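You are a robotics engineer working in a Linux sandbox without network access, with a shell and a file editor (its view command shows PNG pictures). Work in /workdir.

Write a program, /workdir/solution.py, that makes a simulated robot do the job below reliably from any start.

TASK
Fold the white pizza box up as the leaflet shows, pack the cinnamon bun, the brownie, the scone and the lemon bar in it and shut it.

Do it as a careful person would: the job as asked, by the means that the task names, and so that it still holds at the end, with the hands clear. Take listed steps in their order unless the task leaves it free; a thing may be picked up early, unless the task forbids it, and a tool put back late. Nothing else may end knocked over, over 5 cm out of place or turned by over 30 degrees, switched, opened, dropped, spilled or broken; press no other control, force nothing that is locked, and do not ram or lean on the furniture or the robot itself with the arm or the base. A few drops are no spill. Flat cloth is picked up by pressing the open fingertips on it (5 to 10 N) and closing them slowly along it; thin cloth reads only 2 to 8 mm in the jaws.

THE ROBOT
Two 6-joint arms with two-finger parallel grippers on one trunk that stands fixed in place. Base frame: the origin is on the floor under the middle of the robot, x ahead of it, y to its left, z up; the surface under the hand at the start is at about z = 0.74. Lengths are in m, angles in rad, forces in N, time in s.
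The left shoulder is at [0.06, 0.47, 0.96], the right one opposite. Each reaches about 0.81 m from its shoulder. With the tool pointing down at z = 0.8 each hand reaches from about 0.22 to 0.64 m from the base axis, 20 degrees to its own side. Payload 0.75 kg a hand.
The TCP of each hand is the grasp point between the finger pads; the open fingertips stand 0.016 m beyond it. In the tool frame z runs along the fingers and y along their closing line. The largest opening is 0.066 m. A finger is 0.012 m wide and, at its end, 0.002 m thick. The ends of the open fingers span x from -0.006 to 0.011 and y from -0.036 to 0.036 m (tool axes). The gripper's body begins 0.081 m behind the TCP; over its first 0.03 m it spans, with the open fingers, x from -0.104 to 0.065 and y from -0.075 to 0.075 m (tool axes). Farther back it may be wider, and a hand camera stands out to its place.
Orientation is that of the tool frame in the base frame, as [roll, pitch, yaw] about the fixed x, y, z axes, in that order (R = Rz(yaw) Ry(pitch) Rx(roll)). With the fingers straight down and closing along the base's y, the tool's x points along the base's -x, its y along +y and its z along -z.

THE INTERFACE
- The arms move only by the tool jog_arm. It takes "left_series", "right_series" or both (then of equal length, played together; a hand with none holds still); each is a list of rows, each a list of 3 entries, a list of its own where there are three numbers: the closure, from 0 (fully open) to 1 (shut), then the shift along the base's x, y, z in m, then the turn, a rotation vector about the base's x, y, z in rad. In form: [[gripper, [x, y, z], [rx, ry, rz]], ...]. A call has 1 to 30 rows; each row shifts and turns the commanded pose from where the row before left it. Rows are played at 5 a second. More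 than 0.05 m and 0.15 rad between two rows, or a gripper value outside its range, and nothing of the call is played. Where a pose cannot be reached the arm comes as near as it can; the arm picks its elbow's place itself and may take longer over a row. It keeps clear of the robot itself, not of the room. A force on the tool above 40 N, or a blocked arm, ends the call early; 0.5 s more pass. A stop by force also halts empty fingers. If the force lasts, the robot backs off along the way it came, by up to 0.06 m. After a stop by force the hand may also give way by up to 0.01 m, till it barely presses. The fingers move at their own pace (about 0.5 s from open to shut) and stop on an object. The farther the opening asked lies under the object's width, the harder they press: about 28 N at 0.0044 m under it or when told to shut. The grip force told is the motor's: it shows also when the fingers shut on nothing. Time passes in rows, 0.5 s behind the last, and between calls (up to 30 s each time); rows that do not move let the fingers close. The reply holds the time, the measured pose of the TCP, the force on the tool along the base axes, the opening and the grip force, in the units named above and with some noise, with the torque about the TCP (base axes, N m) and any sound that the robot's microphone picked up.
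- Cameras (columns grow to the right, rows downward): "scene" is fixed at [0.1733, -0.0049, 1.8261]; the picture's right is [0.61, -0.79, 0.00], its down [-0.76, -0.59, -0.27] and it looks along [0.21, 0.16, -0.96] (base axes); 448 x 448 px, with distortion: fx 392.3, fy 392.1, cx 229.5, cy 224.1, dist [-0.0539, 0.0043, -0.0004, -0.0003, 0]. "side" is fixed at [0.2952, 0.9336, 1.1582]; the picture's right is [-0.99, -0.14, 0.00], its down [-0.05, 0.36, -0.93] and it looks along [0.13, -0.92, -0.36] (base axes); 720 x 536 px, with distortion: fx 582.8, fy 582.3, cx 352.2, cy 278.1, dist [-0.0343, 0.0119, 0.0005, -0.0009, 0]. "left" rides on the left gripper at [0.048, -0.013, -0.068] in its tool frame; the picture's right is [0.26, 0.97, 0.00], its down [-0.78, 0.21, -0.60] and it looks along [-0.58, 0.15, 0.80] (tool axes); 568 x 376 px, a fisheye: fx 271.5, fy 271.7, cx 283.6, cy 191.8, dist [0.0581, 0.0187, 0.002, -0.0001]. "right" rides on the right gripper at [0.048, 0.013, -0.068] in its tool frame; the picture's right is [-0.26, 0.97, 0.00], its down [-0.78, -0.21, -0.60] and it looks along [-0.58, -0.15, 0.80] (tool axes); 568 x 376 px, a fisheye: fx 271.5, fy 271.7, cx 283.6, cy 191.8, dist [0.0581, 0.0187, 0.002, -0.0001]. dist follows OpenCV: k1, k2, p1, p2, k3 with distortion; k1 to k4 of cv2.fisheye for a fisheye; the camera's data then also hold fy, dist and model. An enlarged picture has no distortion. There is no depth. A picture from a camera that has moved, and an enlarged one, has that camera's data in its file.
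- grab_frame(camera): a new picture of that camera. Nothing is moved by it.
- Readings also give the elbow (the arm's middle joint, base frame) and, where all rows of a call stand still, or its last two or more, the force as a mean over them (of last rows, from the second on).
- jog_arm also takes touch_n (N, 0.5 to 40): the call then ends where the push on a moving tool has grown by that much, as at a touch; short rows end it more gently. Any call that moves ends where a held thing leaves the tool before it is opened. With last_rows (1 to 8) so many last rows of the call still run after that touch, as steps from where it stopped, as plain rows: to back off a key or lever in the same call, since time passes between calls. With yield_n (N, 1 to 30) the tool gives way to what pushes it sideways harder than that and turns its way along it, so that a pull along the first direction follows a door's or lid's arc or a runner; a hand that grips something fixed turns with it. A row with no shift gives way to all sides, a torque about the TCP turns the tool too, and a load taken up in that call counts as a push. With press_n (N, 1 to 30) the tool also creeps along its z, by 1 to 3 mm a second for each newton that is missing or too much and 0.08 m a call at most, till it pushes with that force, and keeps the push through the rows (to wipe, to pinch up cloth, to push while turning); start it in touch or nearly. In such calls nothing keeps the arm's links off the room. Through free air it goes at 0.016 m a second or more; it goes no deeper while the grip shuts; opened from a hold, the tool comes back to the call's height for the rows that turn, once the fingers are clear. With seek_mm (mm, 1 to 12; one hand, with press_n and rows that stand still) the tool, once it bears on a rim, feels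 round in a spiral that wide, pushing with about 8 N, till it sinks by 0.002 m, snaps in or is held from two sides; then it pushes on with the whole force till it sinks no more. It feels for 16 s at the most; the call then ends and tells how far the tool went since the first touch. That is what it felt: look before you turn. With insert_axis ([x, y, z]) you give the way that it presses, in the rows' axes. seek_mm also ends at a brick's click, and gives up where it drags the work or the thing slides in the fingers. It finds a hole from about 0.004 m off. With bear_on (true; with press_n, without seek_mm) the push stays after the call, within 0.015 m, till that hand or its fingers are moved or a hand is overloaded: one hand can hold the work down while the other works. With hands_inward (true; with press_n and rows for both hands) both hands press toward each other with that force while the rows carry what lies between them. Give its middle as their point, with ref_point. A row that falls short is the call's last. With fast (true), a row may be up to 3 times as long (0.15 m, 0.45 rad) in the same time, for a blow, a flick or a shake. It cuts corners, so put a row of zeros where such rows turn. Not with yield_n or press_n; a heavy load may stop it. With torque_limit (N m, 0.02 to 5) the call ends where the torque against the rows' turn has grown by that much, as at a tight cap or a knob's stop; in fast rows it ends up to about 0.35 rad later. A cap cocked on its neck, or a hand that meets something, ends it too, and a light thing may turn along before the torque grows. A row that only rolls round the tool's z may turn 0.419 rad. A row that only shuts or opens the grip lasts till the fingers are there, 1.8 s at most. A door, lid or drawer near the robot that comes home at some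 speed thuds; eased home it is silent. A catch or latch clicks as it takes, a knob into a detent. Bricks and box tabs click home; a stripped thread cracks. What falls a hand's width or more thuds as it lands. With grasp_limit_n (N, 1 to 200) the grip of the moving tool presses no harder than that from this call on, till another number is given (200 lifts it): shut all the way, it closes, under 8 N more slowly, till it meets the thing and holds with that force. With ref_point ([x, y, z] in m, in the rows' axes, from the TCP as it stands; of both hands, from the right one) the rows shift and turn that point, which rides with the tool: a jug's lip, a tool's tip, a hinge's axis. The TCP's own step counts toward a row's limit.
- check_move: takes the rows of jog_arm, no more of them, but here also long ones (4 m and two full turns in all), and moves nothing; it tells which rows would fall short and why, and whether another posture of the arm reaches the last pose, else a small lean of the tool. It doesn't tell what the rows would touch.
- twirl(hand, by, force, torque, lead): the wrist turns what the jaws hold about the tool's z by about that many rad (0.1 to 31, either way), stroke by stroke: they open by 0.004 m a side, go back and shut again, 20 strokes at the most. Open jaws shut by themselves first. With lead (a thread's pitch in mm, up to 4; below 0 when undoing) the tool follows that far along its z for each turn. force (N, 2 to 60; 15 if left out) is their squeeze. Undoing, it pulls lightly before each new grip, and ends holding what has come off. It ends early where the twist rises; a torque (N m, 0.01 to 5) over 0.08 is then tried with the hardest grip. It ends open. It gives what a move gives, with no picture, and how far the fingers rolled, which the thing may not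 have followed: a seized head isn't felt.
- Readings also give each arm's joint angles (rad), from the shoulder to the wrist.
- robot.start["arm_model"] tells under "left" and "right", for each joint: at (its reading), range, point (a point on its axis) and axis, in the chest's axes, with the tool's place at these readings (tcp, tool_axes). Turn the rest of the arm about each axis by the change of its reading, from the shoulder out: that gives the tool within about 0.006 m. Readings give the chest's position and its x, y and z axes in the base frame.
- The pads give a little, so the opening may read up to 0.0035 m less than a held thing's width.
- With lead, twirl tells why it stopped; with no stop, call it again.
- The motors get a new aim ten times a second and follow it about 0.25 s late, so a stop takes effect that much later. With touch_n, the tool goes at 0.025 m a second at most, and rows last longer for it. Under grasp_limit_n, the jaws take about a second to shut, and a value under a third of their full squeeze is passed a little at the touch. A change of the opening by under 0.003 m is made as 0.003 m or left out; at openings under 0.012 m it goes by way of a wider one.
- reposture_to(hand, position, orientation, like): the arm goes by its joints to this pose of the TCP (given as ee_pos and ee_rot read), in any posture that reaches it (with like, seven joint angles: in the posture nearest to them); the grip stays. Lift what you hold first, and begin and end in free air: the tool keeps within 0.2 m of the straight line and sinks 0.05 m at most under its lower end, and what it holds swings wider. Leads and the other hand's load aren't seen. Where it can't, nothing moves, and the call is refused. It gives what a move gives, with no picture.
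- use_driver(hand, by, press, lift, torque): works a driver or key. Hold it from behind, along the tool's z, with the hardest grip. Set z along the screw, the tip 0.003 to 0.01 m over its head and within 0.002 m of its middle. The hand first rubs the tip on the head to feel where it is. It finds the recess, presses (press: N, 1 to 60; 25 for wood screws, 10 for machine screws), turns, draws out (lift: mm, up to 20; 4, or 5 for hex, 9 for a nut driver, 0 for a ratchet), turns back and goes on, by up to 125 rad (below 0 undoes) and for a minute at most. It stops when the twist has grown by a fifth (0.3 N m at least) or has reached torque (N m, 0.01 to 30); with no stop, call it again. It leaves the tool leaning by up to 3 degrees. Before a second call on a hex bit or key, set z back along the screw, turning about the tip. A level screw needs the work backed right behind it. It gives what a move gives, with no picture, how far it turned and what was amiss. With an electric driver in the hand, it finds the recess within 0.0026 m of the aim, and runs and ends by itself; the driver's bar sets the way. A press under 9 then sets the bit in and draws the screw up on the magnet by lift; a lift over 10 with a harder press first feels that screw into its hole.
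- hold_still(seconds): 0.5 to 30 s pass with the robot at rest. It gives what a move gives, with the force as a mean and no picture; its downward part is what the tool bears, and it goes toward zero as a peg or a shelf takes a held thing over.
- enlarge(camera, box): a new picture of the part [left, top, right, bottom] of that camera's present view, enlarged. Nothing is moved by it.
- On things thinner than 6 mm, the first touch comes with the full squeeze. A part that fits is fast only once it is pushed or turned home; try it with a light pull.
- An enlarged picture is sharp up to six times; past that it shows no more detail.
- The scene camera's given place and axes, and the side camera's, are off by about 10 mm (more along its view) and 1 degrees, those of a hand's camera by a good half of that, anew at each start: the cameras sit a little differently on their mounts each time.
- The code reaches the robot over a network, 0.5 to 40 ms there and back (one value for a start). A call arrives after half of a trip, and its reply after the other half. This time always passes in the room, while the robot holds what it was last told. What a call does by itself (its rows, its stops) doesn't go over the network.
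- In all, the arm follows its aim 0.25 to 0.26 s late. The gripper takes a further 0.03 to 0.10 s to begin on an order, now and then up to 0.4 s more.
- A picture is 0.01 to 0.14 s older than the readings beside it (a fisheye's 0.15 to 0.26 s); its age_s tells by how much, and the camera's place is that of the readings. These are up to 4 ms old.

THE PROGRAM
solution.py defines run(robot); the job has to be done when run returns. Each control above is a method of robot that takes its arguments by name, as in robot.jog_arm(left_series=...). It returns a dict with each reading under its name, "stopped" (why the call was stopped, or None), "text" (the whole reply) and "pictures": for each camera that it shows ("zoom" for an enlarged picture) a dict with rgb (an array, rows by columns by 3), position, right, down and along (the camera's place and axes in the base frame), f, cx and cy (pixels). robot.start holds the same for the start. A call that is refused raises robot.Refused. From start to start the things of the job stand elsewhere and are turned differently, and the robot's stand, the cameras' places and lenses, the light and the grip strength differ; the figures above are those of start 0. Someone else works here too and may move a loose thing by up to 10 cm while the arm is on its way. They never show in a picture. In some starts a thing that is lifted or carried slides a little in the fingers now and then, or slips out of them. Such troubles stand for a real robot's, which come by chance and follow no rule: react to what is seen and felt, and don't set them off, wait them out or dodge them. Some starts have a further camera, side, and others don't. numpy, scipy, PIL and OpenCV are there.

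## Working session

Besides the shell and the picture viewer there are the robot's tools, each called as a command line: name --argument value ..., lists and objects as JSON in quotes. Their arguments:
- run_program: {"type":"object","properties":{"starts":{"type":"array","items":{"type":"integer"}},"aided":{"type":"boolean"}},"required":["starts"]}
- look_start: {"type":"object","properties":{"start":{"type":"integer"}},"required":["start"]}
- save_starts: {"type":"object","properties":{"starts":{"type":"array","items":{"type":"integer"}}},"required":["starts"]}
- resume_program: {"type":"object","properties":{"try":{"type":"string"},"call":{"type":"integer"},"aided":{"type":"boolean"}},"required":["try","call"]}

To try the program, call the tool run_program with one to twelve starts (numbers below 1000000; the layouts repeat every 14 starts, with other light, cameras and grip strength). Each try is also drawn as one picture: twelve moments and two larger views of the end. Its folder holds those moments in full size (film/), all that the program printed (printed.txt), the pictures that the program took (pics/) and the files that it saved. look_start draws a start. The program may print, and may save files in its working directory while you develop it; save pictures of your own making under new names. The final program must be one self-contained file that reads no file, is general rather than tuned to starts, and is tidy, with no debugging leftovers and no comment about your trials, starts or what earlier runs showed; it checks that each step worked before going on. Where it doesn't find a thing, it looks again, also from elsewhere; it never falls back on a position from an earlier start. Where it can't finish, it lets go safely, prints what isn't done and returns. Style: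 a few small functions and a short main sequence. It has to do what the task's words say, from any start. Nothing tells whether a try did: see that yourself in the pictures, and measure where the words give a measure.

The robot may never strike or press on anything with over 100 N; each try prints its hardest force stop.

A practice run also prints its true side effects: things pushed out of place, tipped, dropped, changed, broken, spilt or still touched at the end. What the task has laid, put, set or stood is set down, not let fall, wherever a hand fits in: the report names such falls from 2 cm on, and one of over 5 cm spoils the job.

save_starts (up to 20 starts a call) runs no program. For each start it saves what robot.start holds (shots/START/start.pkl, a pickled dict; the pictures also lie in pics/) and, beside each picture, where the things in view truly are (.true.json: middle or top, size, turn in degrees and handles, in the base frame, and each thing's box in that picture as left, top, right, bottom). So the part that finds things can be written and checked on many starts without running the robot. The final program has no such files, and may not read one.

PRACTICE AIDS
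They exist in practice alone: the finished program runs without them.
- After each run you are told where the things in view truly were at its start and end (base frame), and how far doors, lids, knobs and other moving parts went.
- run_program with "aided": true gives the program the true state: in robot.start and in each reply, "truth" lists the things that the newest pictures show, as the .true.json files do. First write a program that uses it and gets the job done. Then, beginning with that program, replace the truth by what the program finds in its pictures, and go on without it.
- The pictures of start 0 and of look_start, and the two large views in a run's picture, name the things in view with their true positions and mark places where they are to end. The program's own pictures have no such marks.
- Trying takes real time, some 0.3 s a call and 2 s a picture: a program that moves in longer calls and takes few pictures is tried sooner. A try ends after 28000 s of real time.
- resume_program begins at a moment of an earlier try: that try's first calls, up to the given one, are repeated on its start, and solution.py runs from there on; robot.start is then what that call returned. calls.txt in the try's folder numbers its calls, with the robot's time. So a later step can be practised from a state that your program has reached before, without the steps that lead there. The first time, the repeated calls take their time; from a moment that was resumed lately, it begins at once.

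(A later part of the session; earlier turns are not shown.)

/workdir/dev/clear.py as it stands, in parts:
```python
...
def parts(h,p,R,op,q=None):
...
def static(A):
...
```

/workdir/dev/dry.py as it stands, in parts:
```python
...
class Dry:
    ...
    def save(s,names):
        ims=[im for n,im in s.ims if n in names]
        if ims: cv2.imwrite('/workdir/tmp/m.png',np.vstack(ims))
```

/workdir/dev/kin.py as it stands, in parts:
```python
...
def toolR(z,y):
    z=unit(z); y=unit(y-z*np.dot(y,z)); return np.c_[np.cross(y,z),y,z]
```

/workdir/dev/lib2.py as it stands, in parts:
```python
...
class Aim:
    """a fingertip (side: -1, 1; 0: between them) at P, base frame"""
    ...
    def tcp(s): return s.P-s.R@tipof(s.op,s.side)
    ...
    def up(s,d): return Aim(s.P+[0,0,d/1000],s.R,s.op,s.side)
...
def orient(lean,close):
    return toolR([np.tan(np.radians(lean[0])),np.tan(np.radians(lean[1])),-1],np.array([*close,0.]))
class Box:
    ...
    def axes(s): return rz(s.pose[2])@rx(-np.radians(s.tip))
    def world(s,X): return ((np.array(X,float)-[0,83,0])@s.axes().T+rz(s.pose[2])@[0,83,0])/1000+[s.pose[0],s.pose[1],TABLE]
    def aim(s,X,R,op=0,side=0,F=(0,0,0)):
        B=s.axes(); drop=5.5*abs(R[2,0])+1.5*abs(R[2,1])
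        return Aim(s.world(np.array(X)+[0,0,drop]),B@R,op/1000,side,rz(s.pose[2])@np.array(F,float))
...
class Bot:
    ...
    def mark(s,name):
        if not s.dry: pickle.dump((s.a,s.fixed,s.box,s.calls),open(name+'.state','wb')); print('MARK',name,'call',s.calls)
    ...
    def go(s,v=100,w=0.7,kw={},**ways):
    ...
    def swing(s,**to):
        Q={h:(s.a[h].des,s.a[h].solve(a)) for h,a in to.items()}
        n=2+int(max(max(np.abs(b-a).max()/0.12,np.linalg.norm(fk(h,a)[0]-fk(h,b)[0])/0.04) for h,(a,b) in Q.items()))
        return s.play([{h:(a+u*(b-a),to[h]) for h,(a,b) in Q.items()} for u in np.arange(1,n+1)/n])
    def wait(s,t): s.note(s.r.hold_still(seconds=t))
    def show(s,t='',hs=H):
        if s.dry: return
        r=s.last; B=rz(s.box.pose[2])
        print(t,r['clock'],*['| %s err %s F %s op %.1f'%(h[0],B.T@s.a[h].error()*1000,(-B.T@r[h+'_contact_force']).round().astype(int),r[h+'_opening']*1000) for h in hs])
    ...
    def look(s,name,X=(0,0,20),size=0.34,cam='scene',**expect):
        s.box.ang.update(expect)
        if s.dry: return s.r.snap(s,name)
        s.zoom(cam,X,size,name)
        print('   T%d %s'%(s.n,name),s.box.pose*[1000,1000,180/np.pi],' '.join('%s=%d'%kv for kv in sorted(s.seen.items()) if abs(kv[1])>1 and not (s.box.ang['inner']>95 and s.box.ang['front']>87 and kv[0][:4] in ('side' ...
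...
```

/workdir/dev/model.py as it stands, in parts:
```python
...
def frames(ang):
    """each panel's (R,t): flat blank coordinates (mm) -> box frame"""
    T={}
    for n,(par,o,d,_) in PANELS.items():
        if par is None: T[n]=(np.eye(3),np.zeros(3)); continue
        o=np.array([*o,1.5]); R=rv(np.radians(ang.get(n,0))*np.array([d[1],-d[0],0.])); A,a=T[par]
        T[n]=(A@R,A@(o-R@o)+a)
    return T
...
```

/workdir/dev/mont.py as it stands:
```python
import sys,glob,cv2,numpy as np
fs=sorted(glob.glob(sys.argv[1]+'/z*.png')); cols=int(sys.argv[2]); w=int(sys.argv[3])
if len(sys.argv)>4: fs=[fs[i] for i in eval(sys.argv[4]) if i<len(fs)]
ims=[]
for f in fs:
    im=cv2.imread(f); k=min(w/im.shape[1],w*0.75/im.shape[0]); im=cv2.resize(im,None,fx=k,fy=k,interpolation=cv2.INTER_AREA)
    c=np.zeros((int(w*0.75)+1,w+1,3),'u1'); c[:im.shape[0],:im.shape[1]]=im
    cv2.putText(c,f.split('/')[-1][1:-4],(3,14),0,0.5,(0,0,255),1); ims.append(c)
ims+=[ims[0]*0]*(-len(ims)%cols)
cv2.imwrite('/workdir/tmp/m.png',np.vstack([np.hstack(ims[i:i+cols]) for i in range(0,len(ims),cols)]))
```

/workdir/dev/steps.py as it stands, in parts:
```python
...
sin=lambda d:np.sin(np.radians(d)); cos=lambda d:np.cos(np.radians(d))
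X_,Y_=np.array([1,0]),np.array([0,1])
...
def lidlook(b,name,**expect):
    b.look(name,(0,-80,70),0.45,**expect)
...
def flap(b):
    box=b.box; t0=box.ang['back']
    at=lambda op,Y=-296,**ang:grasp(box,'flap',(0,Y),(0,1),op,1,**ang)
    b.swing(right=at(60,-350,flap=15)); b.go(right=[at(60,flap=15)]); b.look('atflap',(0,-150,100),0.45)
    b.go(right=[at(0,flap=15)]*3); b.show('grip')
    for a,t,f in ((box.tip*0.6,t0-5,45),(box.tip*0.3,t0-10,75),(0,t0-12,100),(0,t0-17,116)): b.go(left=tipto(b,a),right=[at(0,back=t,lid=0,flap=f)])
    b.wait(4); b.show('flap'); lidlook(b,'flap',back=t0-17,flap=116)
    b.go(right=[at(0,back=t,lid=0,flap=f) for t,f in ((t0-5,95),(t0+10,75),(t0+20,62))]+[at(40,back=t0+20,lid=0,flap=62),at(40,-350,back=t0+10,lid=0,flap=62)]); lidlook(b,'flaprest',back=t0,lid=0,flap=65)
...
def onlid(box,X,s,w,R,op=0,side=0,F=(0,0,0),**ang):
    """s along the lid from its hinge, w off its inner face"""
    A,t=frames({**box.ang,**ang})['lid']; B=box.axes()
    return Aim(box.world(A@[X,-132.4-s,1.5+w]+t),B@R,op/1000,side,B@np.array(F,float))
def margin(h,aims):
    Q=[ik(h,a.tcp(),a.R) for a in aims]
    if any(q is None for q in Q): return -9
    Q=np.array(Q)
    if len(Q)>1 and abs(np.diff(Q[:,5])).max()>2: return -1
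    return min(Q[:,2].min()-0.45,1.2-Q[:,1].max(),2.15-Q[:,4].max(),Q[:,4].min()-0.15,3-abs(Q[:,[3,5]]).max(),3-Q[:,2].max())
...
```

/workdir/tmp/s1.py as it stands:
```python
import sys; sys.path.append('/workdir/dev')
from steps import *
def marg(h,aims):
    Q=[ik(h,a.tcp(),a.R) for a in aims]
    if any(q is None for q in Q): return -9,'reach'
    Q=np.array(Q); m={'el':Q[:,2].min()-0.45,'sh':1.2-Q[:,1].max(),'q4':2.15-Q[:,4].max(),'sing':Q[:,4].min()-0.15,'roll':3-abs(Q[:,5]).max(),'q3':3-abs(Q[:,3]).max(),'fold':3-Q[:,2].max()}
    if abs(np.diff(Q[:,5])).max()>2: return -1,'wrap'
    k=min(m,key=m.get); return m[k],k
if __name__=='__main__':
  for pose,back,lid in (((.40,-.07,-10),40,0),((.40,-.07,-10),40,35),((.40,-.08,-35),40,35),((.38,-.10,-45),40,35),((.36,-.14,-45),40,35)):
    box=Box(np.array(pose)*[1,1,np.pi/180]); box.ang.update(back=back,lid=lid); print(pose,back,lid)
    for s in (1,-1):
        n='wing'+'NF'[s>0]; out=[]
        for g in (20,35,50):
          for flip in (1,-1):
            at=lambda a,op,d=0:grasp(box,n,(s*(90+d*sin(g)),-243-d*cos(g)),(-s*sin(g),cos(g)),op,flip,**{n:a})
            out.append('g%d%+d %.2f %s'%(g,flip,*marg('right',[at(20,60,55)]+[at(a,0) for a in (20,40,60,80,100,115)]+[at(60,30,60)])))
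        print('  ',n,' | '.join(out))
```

View /workdir/tmp/m.png

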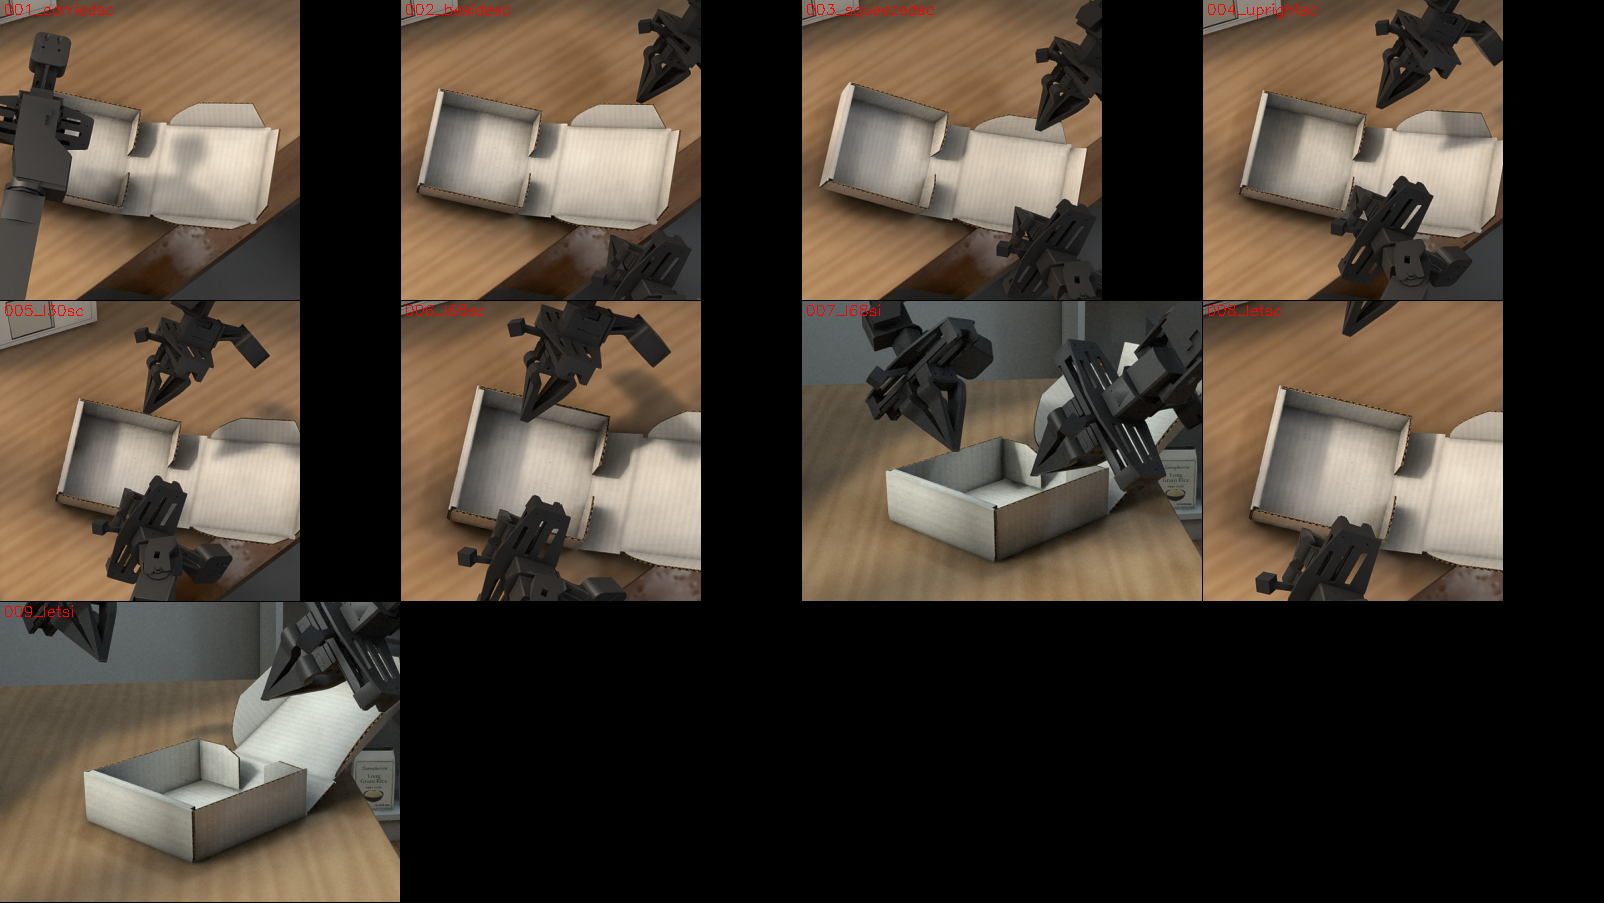

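```bash
cd /workdir; python3 dev/mont.py runs/044_start1 2 700 "[1,2]"; ls runs/044_start1/film; cat runs/044_start1/calls.txt | tail -24 | cut -c1-150
```

```text
00_227s.png
01_240s.png
02_240s.png
03_253s.png
04_268s.png
05_285s.png
06_285s.png
07_303s.png
08_320s.png
09_340s.png
10_340s.png
11_351s.png
178 318.9 s jog_arm
179 318.9 s enlarge
180 320.0 s jog_arm
181 324.5 s jog_arm
182 326.6 s jog_arm
183 328.9 s jog_arm
184 328.9 s enlarge
185 333.1 s jog_arm
186 334.8 s jog_arm
187 334.8 s enlarge
188 336.8 s jog_arm
189 336.8 s enlarge
190 340.2 s jog_arm
191 340.2 s enlarge
192 342.3 s jog_arm
193 342.3 s enlarge
194 344.5 s jog_arm
195 348.0 s hold_still
196 348.0 s enlarge
197 348.0 s enlarge
198 349.8 s jog_arm
199 351.3 s jog_arm
200 351.3 s enlarge
201 351.3 s enlarge
```

View /workdir/tmp/m.png

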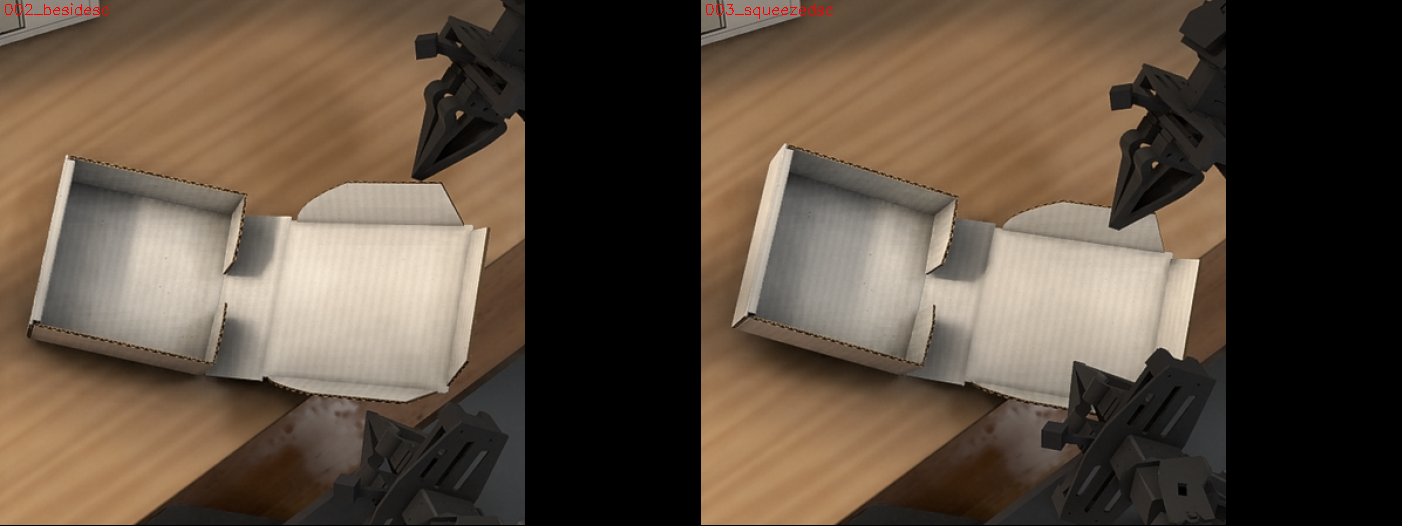

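```bash
cd /workdir; cat > tmp/s4.py <<'E'
from s1 import *
import itertools, clear as C
def best(box,h,s,t0=31):
    out=[]
    for l,f in itertools.product((0,15,30,45),(X_,-X_,Y_,-Y_)):
        A=[onlid(box,s*X,105,24,orient((-o*s,l*k),f),back=t,lid=u) for X,t,u,o,k in ((115,t0,0,58,1),(68,t0,0,58,1),(68,60,0,52,.8),(68,89,0,46,.6),(68,89,35,46,.6),(68,89,68,46,.6),(105,89,68,46,.6))]
        m=margin(h,A); c=min(C.static(C.parts(h,a.tcp(),a.R,0))[0] for a in A) if m>0 else 0
        out.append((min(m,c*15),m,c*1000,l,str(f)))
    return max(out)[1:]
for yaw in (-35,-50,-70,-90):
  print('yaw',yaw)
  for x in (.42,.48):
    row=[]
    for y in (-.12,-.04,.04):
        box=Box([x,y,np.radians(yaw)])
        a,c=best(box,'left',-1),best(box,'right',1)
        row.append('(%.2f,%.2f) L%5.2f %3d %2d %s R%5.2f %3d %2d %s'%(x,y,*a,*c))
    print(' | '.join(row))
E
cd tmp; python3 s4.py
```

```text
yaw -35
(0.42,-0.12) L-9.00   0 45 [1 0] R 0.19  57 45 [1 0] | (0.42,-0.04) L 0.18  -2  0 [0 1] R 0.05  57 45 [1 0] | (0.42,0.04) L 0.16  -2  0 [0 1] R-9.00   0 45 [1 0]
(0.48,-0.12) L-9.00   0 45 [1 0] R-9.00   0 45 [1 0] | (0.48,-0.04) L-0.01   0 30 [1 0] R-9.00   0 45 [1 0] | (0.48,0.04) L 0.05  -2  0 [0 1] R-9.00   0 45 [1 0]
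yaw -50
(0.42,-0.12) L-0.01   0  0 [1 0] R 0.41  38 45 [1 0] | (0.42,-0.04) L-0.04   0  0 [ 0 -1] R 0.33  38 45 [1 0] | (0.42,0.04) L 0.02  -4 15 [0 1] R 0.20  38 45 [1 0]
(0.48,-0.12) L-0.06   0  0 [0 1] R 0.21  57 45 [1 0] | (0.48,-0.04) L-0.01   0 45 [-1  0] R 0.11  57 45 [1 0] | (0.48,0.04) L-0.07   0  0 [0 1] R-9.00   0 45 [1 0]
yaw -70
(0.42,-0.12) L-0.03   0 15 [0 1] R 0.46  41  0 [0 1] | (0.42,-0.04) L-0.03   0  0 [ 0 -1] R 0.45  32 15 [0 1] | (0.42,0.04) L-0.00   0 15 [-1  0] R 0.39  24 30 [0 1]
(0.48,-0.12) L-0.02   0 15 [0 1] R 0.42  50 30 [0 1] | (0.48,-0.04) L-0.02   0  0 [-1  0] R 0.41  30 45 [0 1] | (0.48,0.04) L-0.01   0 15 [-1  0] R 0.29  30 45 [0 1]
yaw -90
(0.42,-0.12) L 0.29  -2  0 [0 1] R 0.14  -2  0 [ 0 -1] | (0.42,-0.04) L-0.00   0 45 [1 0] R-0.01   0 45 [0 1] | (0.42,0.04) L-0.01   0 45 [ 0 -1] R-0.00   0 45 [1 0]
(0.48,-0.12) L 0.22  31 15 [ 0 -1] R 0.43  51  0 [-1  0] | (0.48,-0.04) L 0.33  37  0 [0 1] R 0.45  38  0 [0 1] | (0.48,0.04) L 0.45  38  0 [ 0 -1] R 0.33  37  0 [ 0 -1]
```

```bash
cd /workdir; cat >> dev/steps.py <<'E'
def crimp(b,s,last=158):
    box=b.box; n='wing'+'NF'[s>0]; g=35
    def at(u,w,rho,op,F=0,d=0):
        A,t=frames(box.ang)['lid']; B=box.axes(); z=np.array([-s*sin(g),cos(g),0])
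        y=np.array([0,0,1])*cos(rho)+np.array([s*cos(g),sin(g),0])*sin(rho)
        return Aim(box.world(A@(np.array([s*(77.2+u),-236,1.5+w])-d*z)+t),B@A@toolR(z,-y),op/1000,-1,B@A@[-s*F,0,0])
    def arc(t,rho,gap,F):
        w=27*sin(t)-1.5*cos(t); return at(27*cos(t)+1.5*sin(t),w,rho,(w+1.5+gap)/cos(rho),F)
    b.go(right=[at(38,24,35,50,d=60),at(38,24,35,50)]); b.look('by'+n,(0,-150,100),0.45)
    b.go(v=40,right=[arc(*a) for a in ((62,35,10,2),(75,35,6,5),(90,33,2,6),(105,30,0,6),(120,24,-1,4))]); b.show('120'); lidlook(b,'120'+n,**{n:120})
    b.go(v=40,right=[arc(*a) for a in ((135,16,-1,3),(148,8,-1,2),(last,4,-1,1))]); b.wait(4); b.show('crimp'); lidlook(b,'crimp'+n,**{n:last})
    b.go(v=60,right=[at(-15,30,15,45),at(0,32,20,50),at(25,32,20,50),at(35,32,20,50,d=60)]); lidlook(b,'square'+n,**{n:90})
E
cat > tmp/d3.py <<'E'
import sys; sys.path.append('/workdir/dev')
from dry import *
from steps import *
r=Dry(); b=Bot(r,'/workdir/runs/043_start1/wingN.state')
for h,a in b.a.items(): r.st[h+'_joint angles']=np.insert(a.des*SG[h],2,0)
try:
    crimp(b,-1); b.go(right=[b.R.aim.up(60)]); crimp(b,1)
finally: r.save(sys.argv[1:])
E
python3 tmp/d3.py bywingN 120wingN crimpwingN 120wingF
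```

```text
bywingN  xmax 504   3s 16:d405/platform | l el1.25 p0.86 r-0.8..-0.8 r el2.36 p0.50 r-0.9..-0.0 | l:0:f+/earNf,0:f+/front,0:f+/inner,0:f+/rim,0:f-/inner,4:f-/earNf,4:f-/rim,6:f-/front r:
120wingN xmax 504   5s 16:d405/platform | l el1.25 p0.86 r-0.8..-0.8 r el2.77 p0.44 r0.0..0.4 | l:0:f+/earNf,0:f+/front,0:f+/inner,0:f+/rim,0:f-/inner,4:f-/earNf,4:f-/rim,6:f-/front r:0:f+/lid,2:f+/flap,2:f+/wingN,2:f-/wingN
crimpwingN xmax 504   9s  | l el1.25 p0.86 r-0.8..-0.8 r el2.76 p0.45 r0.5..0.8 | l:0:f+/earNf,0:f+/front,0:f+/inner,0:f+/rim,0:f-/inner,4:f-/earNf,4:f-/rim,6:f-/front r:0:f+/lid,1:f-/wingN,1:fish/flap,2:f+/flap,2:f+/wingN
squarewingN xmax 504  12s 27:d405/platform | l el1.25 p0.86 r-0.8..-0.8 r el2.77 p0.45 r-0.4..0.7 | l:0:f+/earNf,0:f+/front,0:f+/inner,0:f+/rim,0:f-/inner,4:f-/earNf,4:f-/rim,6:f-/front r:Traceback (most recent call last):
  File "/workdir/tmp/d3.py", line 7, in <module>
    crimp(b,-1); b.go(right=[b.R.aim.up(60)]); crimp(b,1)
                                               ~~~~~^^^^^
  File "/workdir/dev/steps.py", line 187, in crimp
    b.go(right=[at(38,24,35,50,d=60),at(38,24,35,50)]); b.look('by'+n,(0,-150,100),0.45)
    ~~~~^^^^^^^^^^^^^^^^^^^^^^^^^^^^^^^^^^^^^^^^^^^^^^
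  File "/workdir/dev/lib2.py", line 107, in go
    steps.append({h:(s.a[h].solve(a),a) for h,a in mid.items()})
                     ~~~~~~~~~~~~^^^
  File "/workdir/dev/lib2.py", line 46, in solve
    if q is None or (q-s.off<LO).any() or (q-s.off>HI).any() or q[2]-s.off[2]<0.42: raise Unreachable('%s hand, %s %s'%(s.h,a.P*1000,q if q is None else q.round(2).tolist()))
                                                                                    ^^^^^^^^^^^^^^^^^^^^^^^^^^^^^^^^^^^^^^^^^^^^^^^^^^^^^^^^^^^^^^^^^^^^^^^^^^^^^^^^^^^^^^^^^^
lib2.Unreachable: right hand, [ 349.1 -266.5  962. ] [0.25, -0.24, 2.32, 0.75, 0.85, -3.07]
```

```bash
cd /workdir; python3 - <<'E'
s=open('dev/steps.py').read()
i=s.index('def crimp(')
s=s[:i]+'''def crimp(b,s,last=158,g=40):
    box=b.box; n='wing'+'NF'[s>0]; flip=1
    def at(u,w,rho,op,F=0,d=0):
        A,t=frames(box.ang)['lid']; B=box.axes(); z=np.array([-s*sin(g),cos(g),0])
        y=np.array([0,0,1])*cos(rho)+np.array([s*cos(g),sin(g),0])*sin(rho)
        return Aim(box.world(A@(np.array([s*(77.2+u),-236,1.5+w])-d*z)+t),B@A@toolR(z,flip*y),op/1000,flip,B@A@[-s*F,0,0])
    def arc(t,rho,gap,F):
        w=27*sin(t)-1.5*cos(t); return at(27*cos(t)+1.5*sin(t),w,rho,(w+1.5+gap)/cos(rho),F)
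    m={}
    for flip in (1,-1):
        A=[at(38,24,35,50,d=60),at(38,24,35,50),arc(105,30,0,6),arc(158,4,0,0)]; m[flip]=margin('right',A); print(flip,m[flip],[ik('right',a.tcp(),a.R)[3:].round(1).tolist() for a in A])
    flip=max(m,key=m.get)
    b.swing(right=at(38,24,35,50,d=60).up(20)); b.go(right=[at(38,24,35,50,d=60),at(38,24,35,50)]); b.look('by'+n,(0,-150,100),0.45)
    b.go(v=40,right=[arc(*a) for a in ((62,35,10,2),(75,35,6,5),(90,33,2,6),(105,30,0,6),(120,24,-1,4))]); b.show('120'); lidlook(b,'120'+n,**{n:120})
    b.go(v=40,right=[arc(*a) for a in ((135,16,-1,3),(148,8,-1,2),(last,4,-1,1))]); b.wait(4); b.show('crimp'); lidlook(b,'crimp'+n,**{n:last})
    b.go(v=60,right=[at(-15,30,15,45),at(0,32,20,50),at(25,32,20,50),at(35,32,20,50,d=60)]); lidlook(b,'square'+n,**{n:90})
'''
open('dev/steps.py','w').write(s)
E
python3 tmp/d3.py bywingN 120wingN crimpwingN 120wingF | sed 's/l:0:f+.earNf[^ ]* //'
```

```text
1 -1 [[-1.5, 0.8, 2.6], [-2.1, 0.7, 3.0], [-2.4, 0.6, -3.1], [-2.6, 0.6, -2.5]]
-1 0.08793655957101221 [[-1.6, 0.8, -0.5], [-2.1, 0.7, -0.0], [-2.4, 0.6, 0.1], [-2.5, 0.6, 0.6]]
bywingN  xmax 504   4s 8:d405/platform | l el1.25 p0.86 r-0.8..-0.8 r el2.36 p0.67 r-0.9..-0.1 | r:
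120wingN xmax 504   5s 8:d405/platform | l el1.25 p0.86 r-0.8..-0.8 r el2.77 p0.57 r-0.0..0.2 | r:0:f+/lid,0:f+/wingN,2:f+/flap,2:f-/wingN
crimpwingN xmax 504  10s 20:d405/platform | l el1.25 p0.86 r-0.8..-0.8 r el2.77 p0.58 r0.4..0.6 | r:0:f+/lid,1:f-/wingN,2:f+/flap,2:f+/wingN,6:fish/flap
squarewingN xmax 504  12s 18:d405/platform | l el1.25 p0.86 r-0.8..-0.8 r el2.77 p0.58 r-0.2..0.5 | r:
1 0.18632775962949122 [[0.8, 2.0, 0.6], [0.8, 1.8, 0.5], [0.8, 1.7, 0.3], [0.8, 1.6, -0.1]]
-1 -1 [[0.8, 2.0, -2.6], [0.8, 1.8, -2.7], [0.8, 1.7, -2.8], [0.8, 1.6, 3.0]]
bywingF  xmax 651  18s  | l el1.25 p0.86 r-0.8..-0.8 r el0.91 p0.79 r-0.7..0.6 | r:
120wingF xmax 619  19s  | l el1.25 p0.86 r-0.8..-0.8 r el1.24 p1.65 r0.2..0.5 | r:0:f-/lid,0:f-/wingF,2:f+/wingF,2:f-/flap
crimpwingF xmax 617  24s  | l el1.25 p0.86 r-0.8..-0.8 r el1.45 p1.62 r-0.1..0.1 | r:0:f-/lid,1:f+/wingF,2:f-/flap,2:f-/wingF
squarewingF xmax 698  26s  | l el1.25 p0.86 r-0.8..-0.8 r el0.91 p1.63 r-0.0..0.3 | r:
```

View /workdir/tmp/m.png

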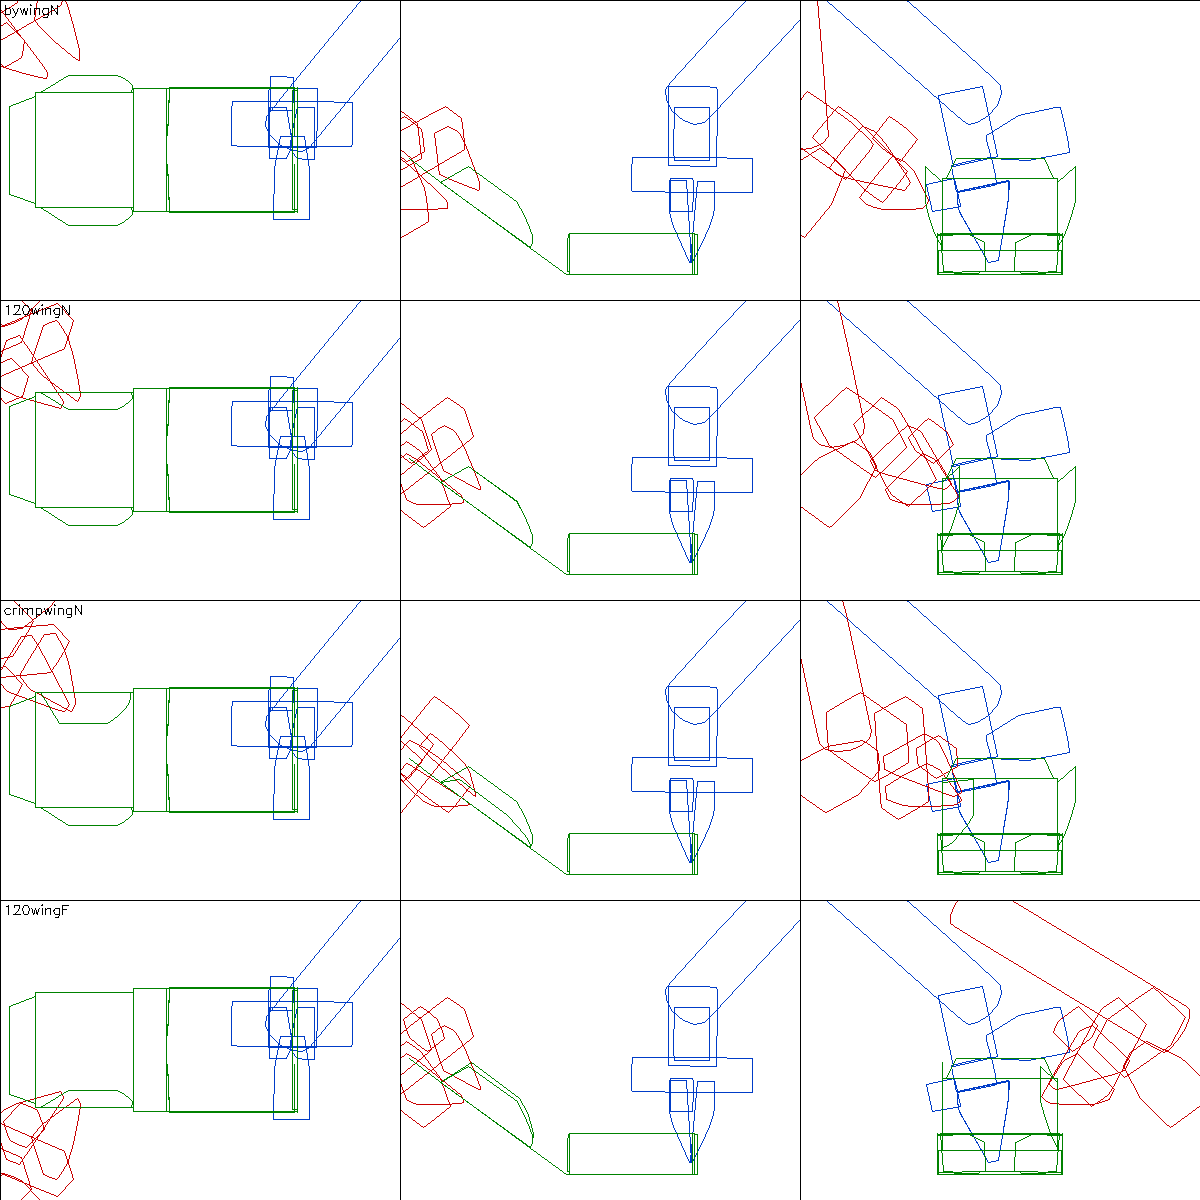

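```bash
cd /workdir; python3 - <<'E'
s=open('dev/steps.py').read()
i=s.index('def crimp(')
s=s[:i]+'''def crimp(b,n,last=158):
    box=b.box; t0=box.ang['back']; l0=box.ang['lid']
    o,d={'wingN':((-72.2,-222),(-1,0)),'wingF':((72.2,-222),(1,0)),'flap':((0,-285),(0,-1))}[n]; o=np.array([*o,1.5]); d=np.array([*d,0.])
    close,side=(Y_,-1) if n=='flap' else (X_,d[0])
    R=orient(10*d[:2]*-1,close)
    def at(u,w,k,op,N=0,D=0):
        A,t=frames({'back':t0*k,'lid':l0*k})['lid']
        return box.aim(A@(o+u*d+[0,0,w])+t,R,op,side,-N*d-[0,0,D])
    arc=lambda t,k,op,N,D,r=28:at(r*cos(t)+1.5*sin(t),r*sin(t)-1.5*cos(t),k,op,N,D)
    b.swing(right=at(40,80,1,40)); b.go(right=[at(40,23,1,40)]); b.look('by'+n,(0,-200,50),0.35)
    b.go(v=40,right=[at(24,23,1,40),at(14,24,.95,40,4),arc(90,.8,40,6,1),arc(105,.6,35,6,1)]); b.show('105'); b.look('105'+n,(0,-200,50),0.35,**{n:105})
    b.go(v=50,right=[arc(112,.3,30,6,2),arc(120,0,25,6,3),arc(135,0,20,5,5),arc(148,0,15,4,6),arc(last,0,10,3,7)]); b.wait(4); b.show('crimp'); b.look('crimp'+n,(0,-200,50),0.35,back=0,**{n:last})
    b.go(v=60,right=[arc(135,0.1,20,0,0),arc(105,0.2,25,0,0),at(15,35,0.3,40),at(25,90,0.3,40)]); b.look('square'+n,(0,-200,50),0.35,back=12,**{n:90})
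'''
open('dev/steps.py','w').write(s)
E
cat > tmp/d3.py <<'E'
import sys; sys.path.append('/workdir/dev')
from dry import *
from steps import *
r=Dry(); b=Bot(r,'/workdir/runs/043_start1/flap.state')
for h,a in b.a.items(): r.st[h+'_joint angles']=np.insert(a.des*SG[h],2,0)
try:
    b.go(right=[b.R.aim.up(30)])
    for n in ('wingF','wingN','flap'): crimp(b,n)
finally: r.save(sys.argv[1:])
E
python3 tmp/d3.py bywingN 105wingN crimpwingN 105flap | sed 's/l:0:f+.earNf[^ ]* //'
```

```text
bywingF  xmax 558   3s  | l el1.10 p1.05 r-0.9..-0.9 r el1.34 p1.23 r0.9..2.2 | r:
105wingF xmax 512   5s  | l el1.10 p1.05 r-0.9..-0.9 r el1.54 p1.07 r2.1..2.1 | r:0:f+/lid,0:f+/wingF,0:f-/lid
crimpwingF xmax 502  11s  | l el1.10 p1.05 r-0.9..-0.9 r el1.76 p0.89 r2.1..2.1 | r:0:f-/wingF,1:f+/wingF
squarewingF xmax 540  13s  | l el1.10 p1.05 r-0.9..-0.9 r el1.59 p0.91 r2.1..2.1 | r:
bywingN  xmax 499  15s 18:f-/platform | l el1.10 p1.05 r-0.9..-0.9 r el1.69 p0.54 r2.2..2.8 | r:
105wingN xmax 499  17s 25:f-/platform | l el1.10 p1.05 r-0.9..-0.9 r el2.32 p0.52 r2.7..2.8 | r:0:f-/wingN
crimpwingN xmax 499  22s 28:rail/platform | l el1.10 p1.05 r-0.9..-0.9 r el2.32 p0.40 r2.7..2.7 | r:0:f+/wingN,1:f-/wingN
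squarewingN xmax 499  24s 28:rail/platform | l el1.10 p1.05 r-0.9..-0.9 r el2.33 p0.42 r2.7..2.8 | r:
byflap   xmax 499  29s  | l el1.10 p1.05 r-0.9..-0.9 r el2.20 p0.66 r0.2..2.6 | r:
105flap  xmax 499  31s  | l el1.10 p1.05 r-0.9..-0.9 r el2.24 p0.60 r0.2..0.3 | r:0:f-/flap
crimpflap xmax 499  36s  | l el1.10 p1.05 r-0.9..-0.9 r el2.24 p0.46 r0.3..0.3 | r:0:f+/flap,1:f-/flap
squareflap xmax 499  39s  | l el1.10 p1.05 r-0.9..-0.9 r el2.24 p0.49 r0.3..0.3 | r:
```

View /workdir/tmp/m.png

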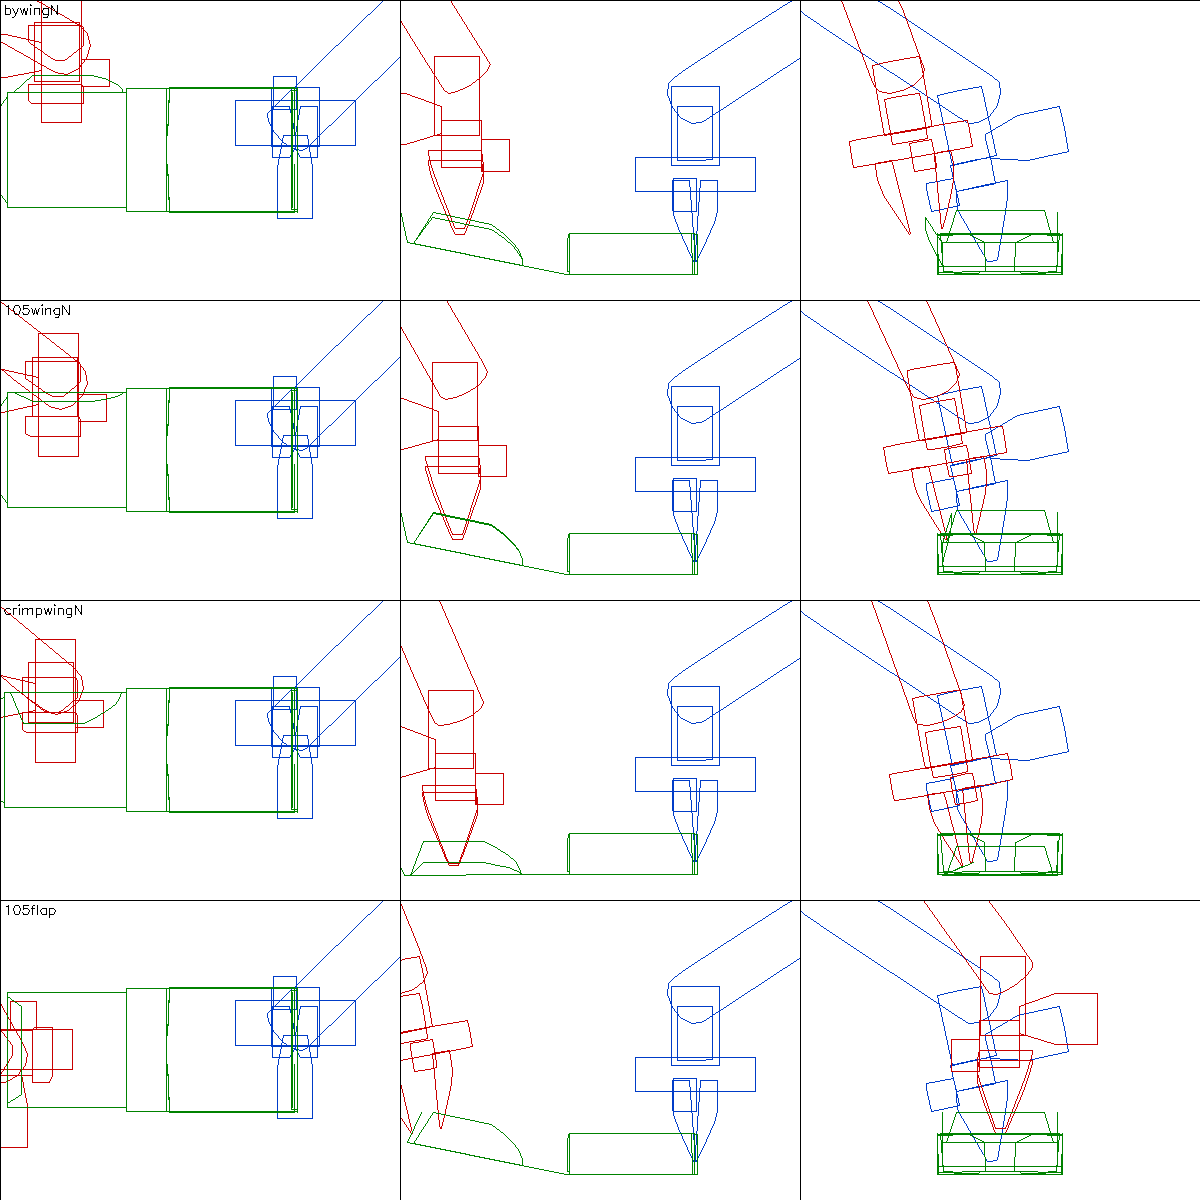

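```bash
cd /workdir; sed -i 's/arc(135,0,20,5,5),arc(148,0,15,4,6),arc(last,0,10,3,7)/arc(135,0,25,5,5),arc(148,0,25,4,6),arc(last,0,25,3,7)/; s/arc(135,0.1,20,0,0)/arc(135,0.1,25,0,0)/' dev/steps.py
cat > solution.py <<'E'
import sys; sys.path.append('/workdir/dev')
from steps import *
def run(robot):
    b=Bot(robot,'/workdir/runs/043_start1/flap.state')
    b.go(right=[b.R.aim.up(30)])
    for n in ('wingF','wingN','flap'): crimp(b,n); b.mark('c'+n)
E
```

```text
(no output)
```

resume_program --try "043_start1" --call 179 --aided true

```text
start 1: the program ran to its end; ended at 369 s after 31 calls; force stops 0; side effects: bun box front is still touched; bun box inner is still touched; picture: runs/045_start1/film.png
truly, at the start (base frame, m): white pizza box middle [0.39, 0.006, 0.741], turned 180.0 degrees; cinnamon bun middle [0.442, 0.301, 0.762], turned 17.0 degrees; white pizza box inside top [0.39, 0.004, 0.743], turned 180.0 degrees; brownie middle [0.356, 0.277, 0.761], turned 23.0 degrees; scone middle [0.328, 0.365, 0.763], turned 37.0 degrees; lemon bar middle [0.414, 0.39, 0.76], turned 102.0 degrees; white pizza box right side middle [0.287, 0.006, 0.741], turned to -0.0 degrees (shut 90.0, open 0.0); white pizza box right back ear middle [0.287, -0.101, 0.741], turned to 0.0 degrees (shut 90.0, open 0.0); white pizza box right front ear middle [0.288, 0.114, 0.741], turned to -0.0 degrees (shut 90.0, open 0.0); white pizza box back wall middle [0.389, -0.101, 0.741], turned to -0.0 degrees (shut 90.0, open 0.0); white pizza box front wall middle [0.39, 0.113, 0.741], turned to -0.0 degrees (shut 90.0, open 0.0); white pizza box wall top middle [0.39, 0.142, 0.741], turned to -0.0 degrees (shut 90.0, open 0.0); white pizza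 box right lid wing middle [0.298, -0.206, 0.741], turned to 0.0 degrees (shut 90.0, open 0.0); white pizza box left side middle [0.492, 0.006, 0.741], turned to -0.0 degrees (shut 90.0, open 0.0); white pizza box inner wall middle [0.39, 0.171, 0.741], turned to 0.0 degrees (shut 90.0, open 0.0); white pizza box lid middle [0.389, -0.203, 0.741], turned to 0.0 degrees (shut 90.0, open 0.0)
truly, at the end (base frame, m): white pizza box middle [0.392, -0.07, 0.741], turned 169.0 degrees; cinnamon bun middle [0.442, 0.301, 0.762], turned 17.0 degrees; white pizza box inside top [0.392, -0.072, 0.743], turned 169.0 degrees; brownie middle [0.356, 0.277, 0.761], turned 23.0 degrees; scone middle [0.328, 0.365, 0.763], turned 37.0 degrees; lemon bar middle [0.414, 0.39, 0.76], turned 102.0 degrees; white pizza box inner wall middle [0.407, 0.003, 0.768], turned to 98.3 degrees (shut 90.0, open 0.0); white pizza box front wall middle [0.408, 0.01, 0.767], turned to 89.9 degrees (shut 90.0, open 0.0); white pizza box wall top middle [0.408, 0.006, 0.793], turned to 82.2 degrees (shut 90.0, open 0.0); white pizza box right front ear middle [0.361, 0.016, 0.768], turned to 89.6 degrees (shut 90.0, open 0.0); white pizza box left front ear middle [0.454, -0.003, 0.768], turned to 89.6 degrees (shut 90.0, open 0.0); white pizza box lid flap middle [0.336, -0.35, 0.764], turned to 91.1 degrees (shut 90.0, open 0.0); white pizza box right side middle [0.317, -0.055, 0.767], turned to 88.9 degrees (shut 90.0, open 0.0); white pizza box left side middle [0.468, -0.085, 0.767], turned to 88.9 degrees (shut 90.0, open 0.0); white pizza box lid middle [0.351, -0.276, 0.743], turned to -0.6 degrees (shut 90.0, open 0.0); white pizza box left lid wing middle [0.431, -0.295, 0.76], turned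 to 59.4 degrees (shut 90.0, open 0.0)
truly, parts that move: white pizza box right side turns from 90 (shut) to 0 (open) degrees: -0 at the start, -0 to 88.9 on the way, 88.9 at the end; white pizza box right back ear turns from 90 (shut) to 0 (open) degrees: 0 at the start, 0 to 87.7 on the way, 87.6 at the end; white pizza box right front ear turns from 90 (shut) to 0 (open) degrees: -0 at the start, -0 to 89.7 on the way, 89.6 at the end; white pizza box back wall turns from 90 (shut) to 0 (open) degrees: -0 at the start, -0 to 31.2 on the way, 0.1 at the end; white pizza box front wall turns from 90 (shut) to 0 (open) degrees: -0 at the start, -0 to 90.1 on the way, 89.9 at the end; white pizza box wall top turns from 90 (shut) to 0 (open) degrees: -0 at the start, -0 to 82.2 on the way, 82.2 at the end; white pizza box right lid wing turns from 90 (shut) to 0 (open) degrees: 0 at the start, 0 to 59.6 on the way, 59.6 at the end; white pizza box left side turns from 90 (shut) to 0 (open) degrees: -0 at the start, -0 to 88.9 on the way, 88.9 at the end
   T1 bywingF [398.8 -67.5  -9.3] flap=64 wingF=59 ~back=31 
105 326.2 | l err [-1.7 -1.4 -2.1] F [ 4 -3 -7] op 8.3 | r err [-5.3 -0.3  0.2] F [-4  0 -3] op 35.4
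   T2 105wingF [395.  -67.8 -11.5] back=19 flap=64 wingF=92 
crimp 333.1 | l err [-3.5 -3.6 -2.1] F [ 1 -1 -7] op 9.6 | r err [-4.8 -6.5 -5.5] F [-5  1 -2] op 25.0
   T3 crimpwingF [384.3 -68.7 -17.7] flap=64 wingF=78 
   T4 squarewingF [389.9 -71.  -12.6] flap=64 wingF=62 wingN=59 ~back=16 
MARK cwingF call 190
   T5 bywingN [390.3 -70.7 -12.3] flap=64 wingN=59 ~back=8 
105 342.0 | l err [-4.  -5.3 -2.1] F [ 1  0 -6] op 8.3 | r err [ 5.9 -2.9  2.1] F [ 0 -1 -2] op 36.7
   T6 105wingN [390.7 -70.8 -12.3] flap=64 wingF=59 wingN=59 ~back=8 
crimp 348.5 | l err [-4.  -5.3 -2.1] F [ 1  0 -6] op 8.3 | r err [ 2.  -1.7 -1.3] F [ 2  2 -1] op 26.5
   T7 crimpwingN [391.3 -70.9 -11.9] flap=64 lid=-1 wingF=59 wingN=59 ~back=4 
   T8 squarewingN [391.4 -70.7 -11.7] flap=64 lid=-1 wingN=59 ~back=4 
MARK cwingN call 200
   T9 byflap [391.7 -70.7 -11.6] flap=64 lid=-1 wingF=59 wingN=59 ~back=4 
105 360.4 | l err [-3.6 -4.6 -2.1] F [ 2  1 -7] op 8.3 | r err [3.2 6.  3.7] F [ 2  5 -2] op 34.3
   T10 105flap [392.1 -70.6 -11.4] flap=113 wingF=59 wingN=59 ~back=3 
crimp 366.5 | l err [-3.6 -4.6 -2.1] F [ 2  0 -6] op 8.3 | r err [1.  3.6 1. ] F [ 2  3 -4] op 25.2
   T11 crimpflap [392.3 -70.4 -11.4] flap=157 wingF=59 wingN=59 
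   T12 squareflap [392.2 -70.6 -11.4] flap=91 wingF=59 wingN=59 
MARK cflap call 210
```

```bash
cd /workdir; python3 dev/mont.py runs/045_start1 4 400
```

```text
(no output)
```

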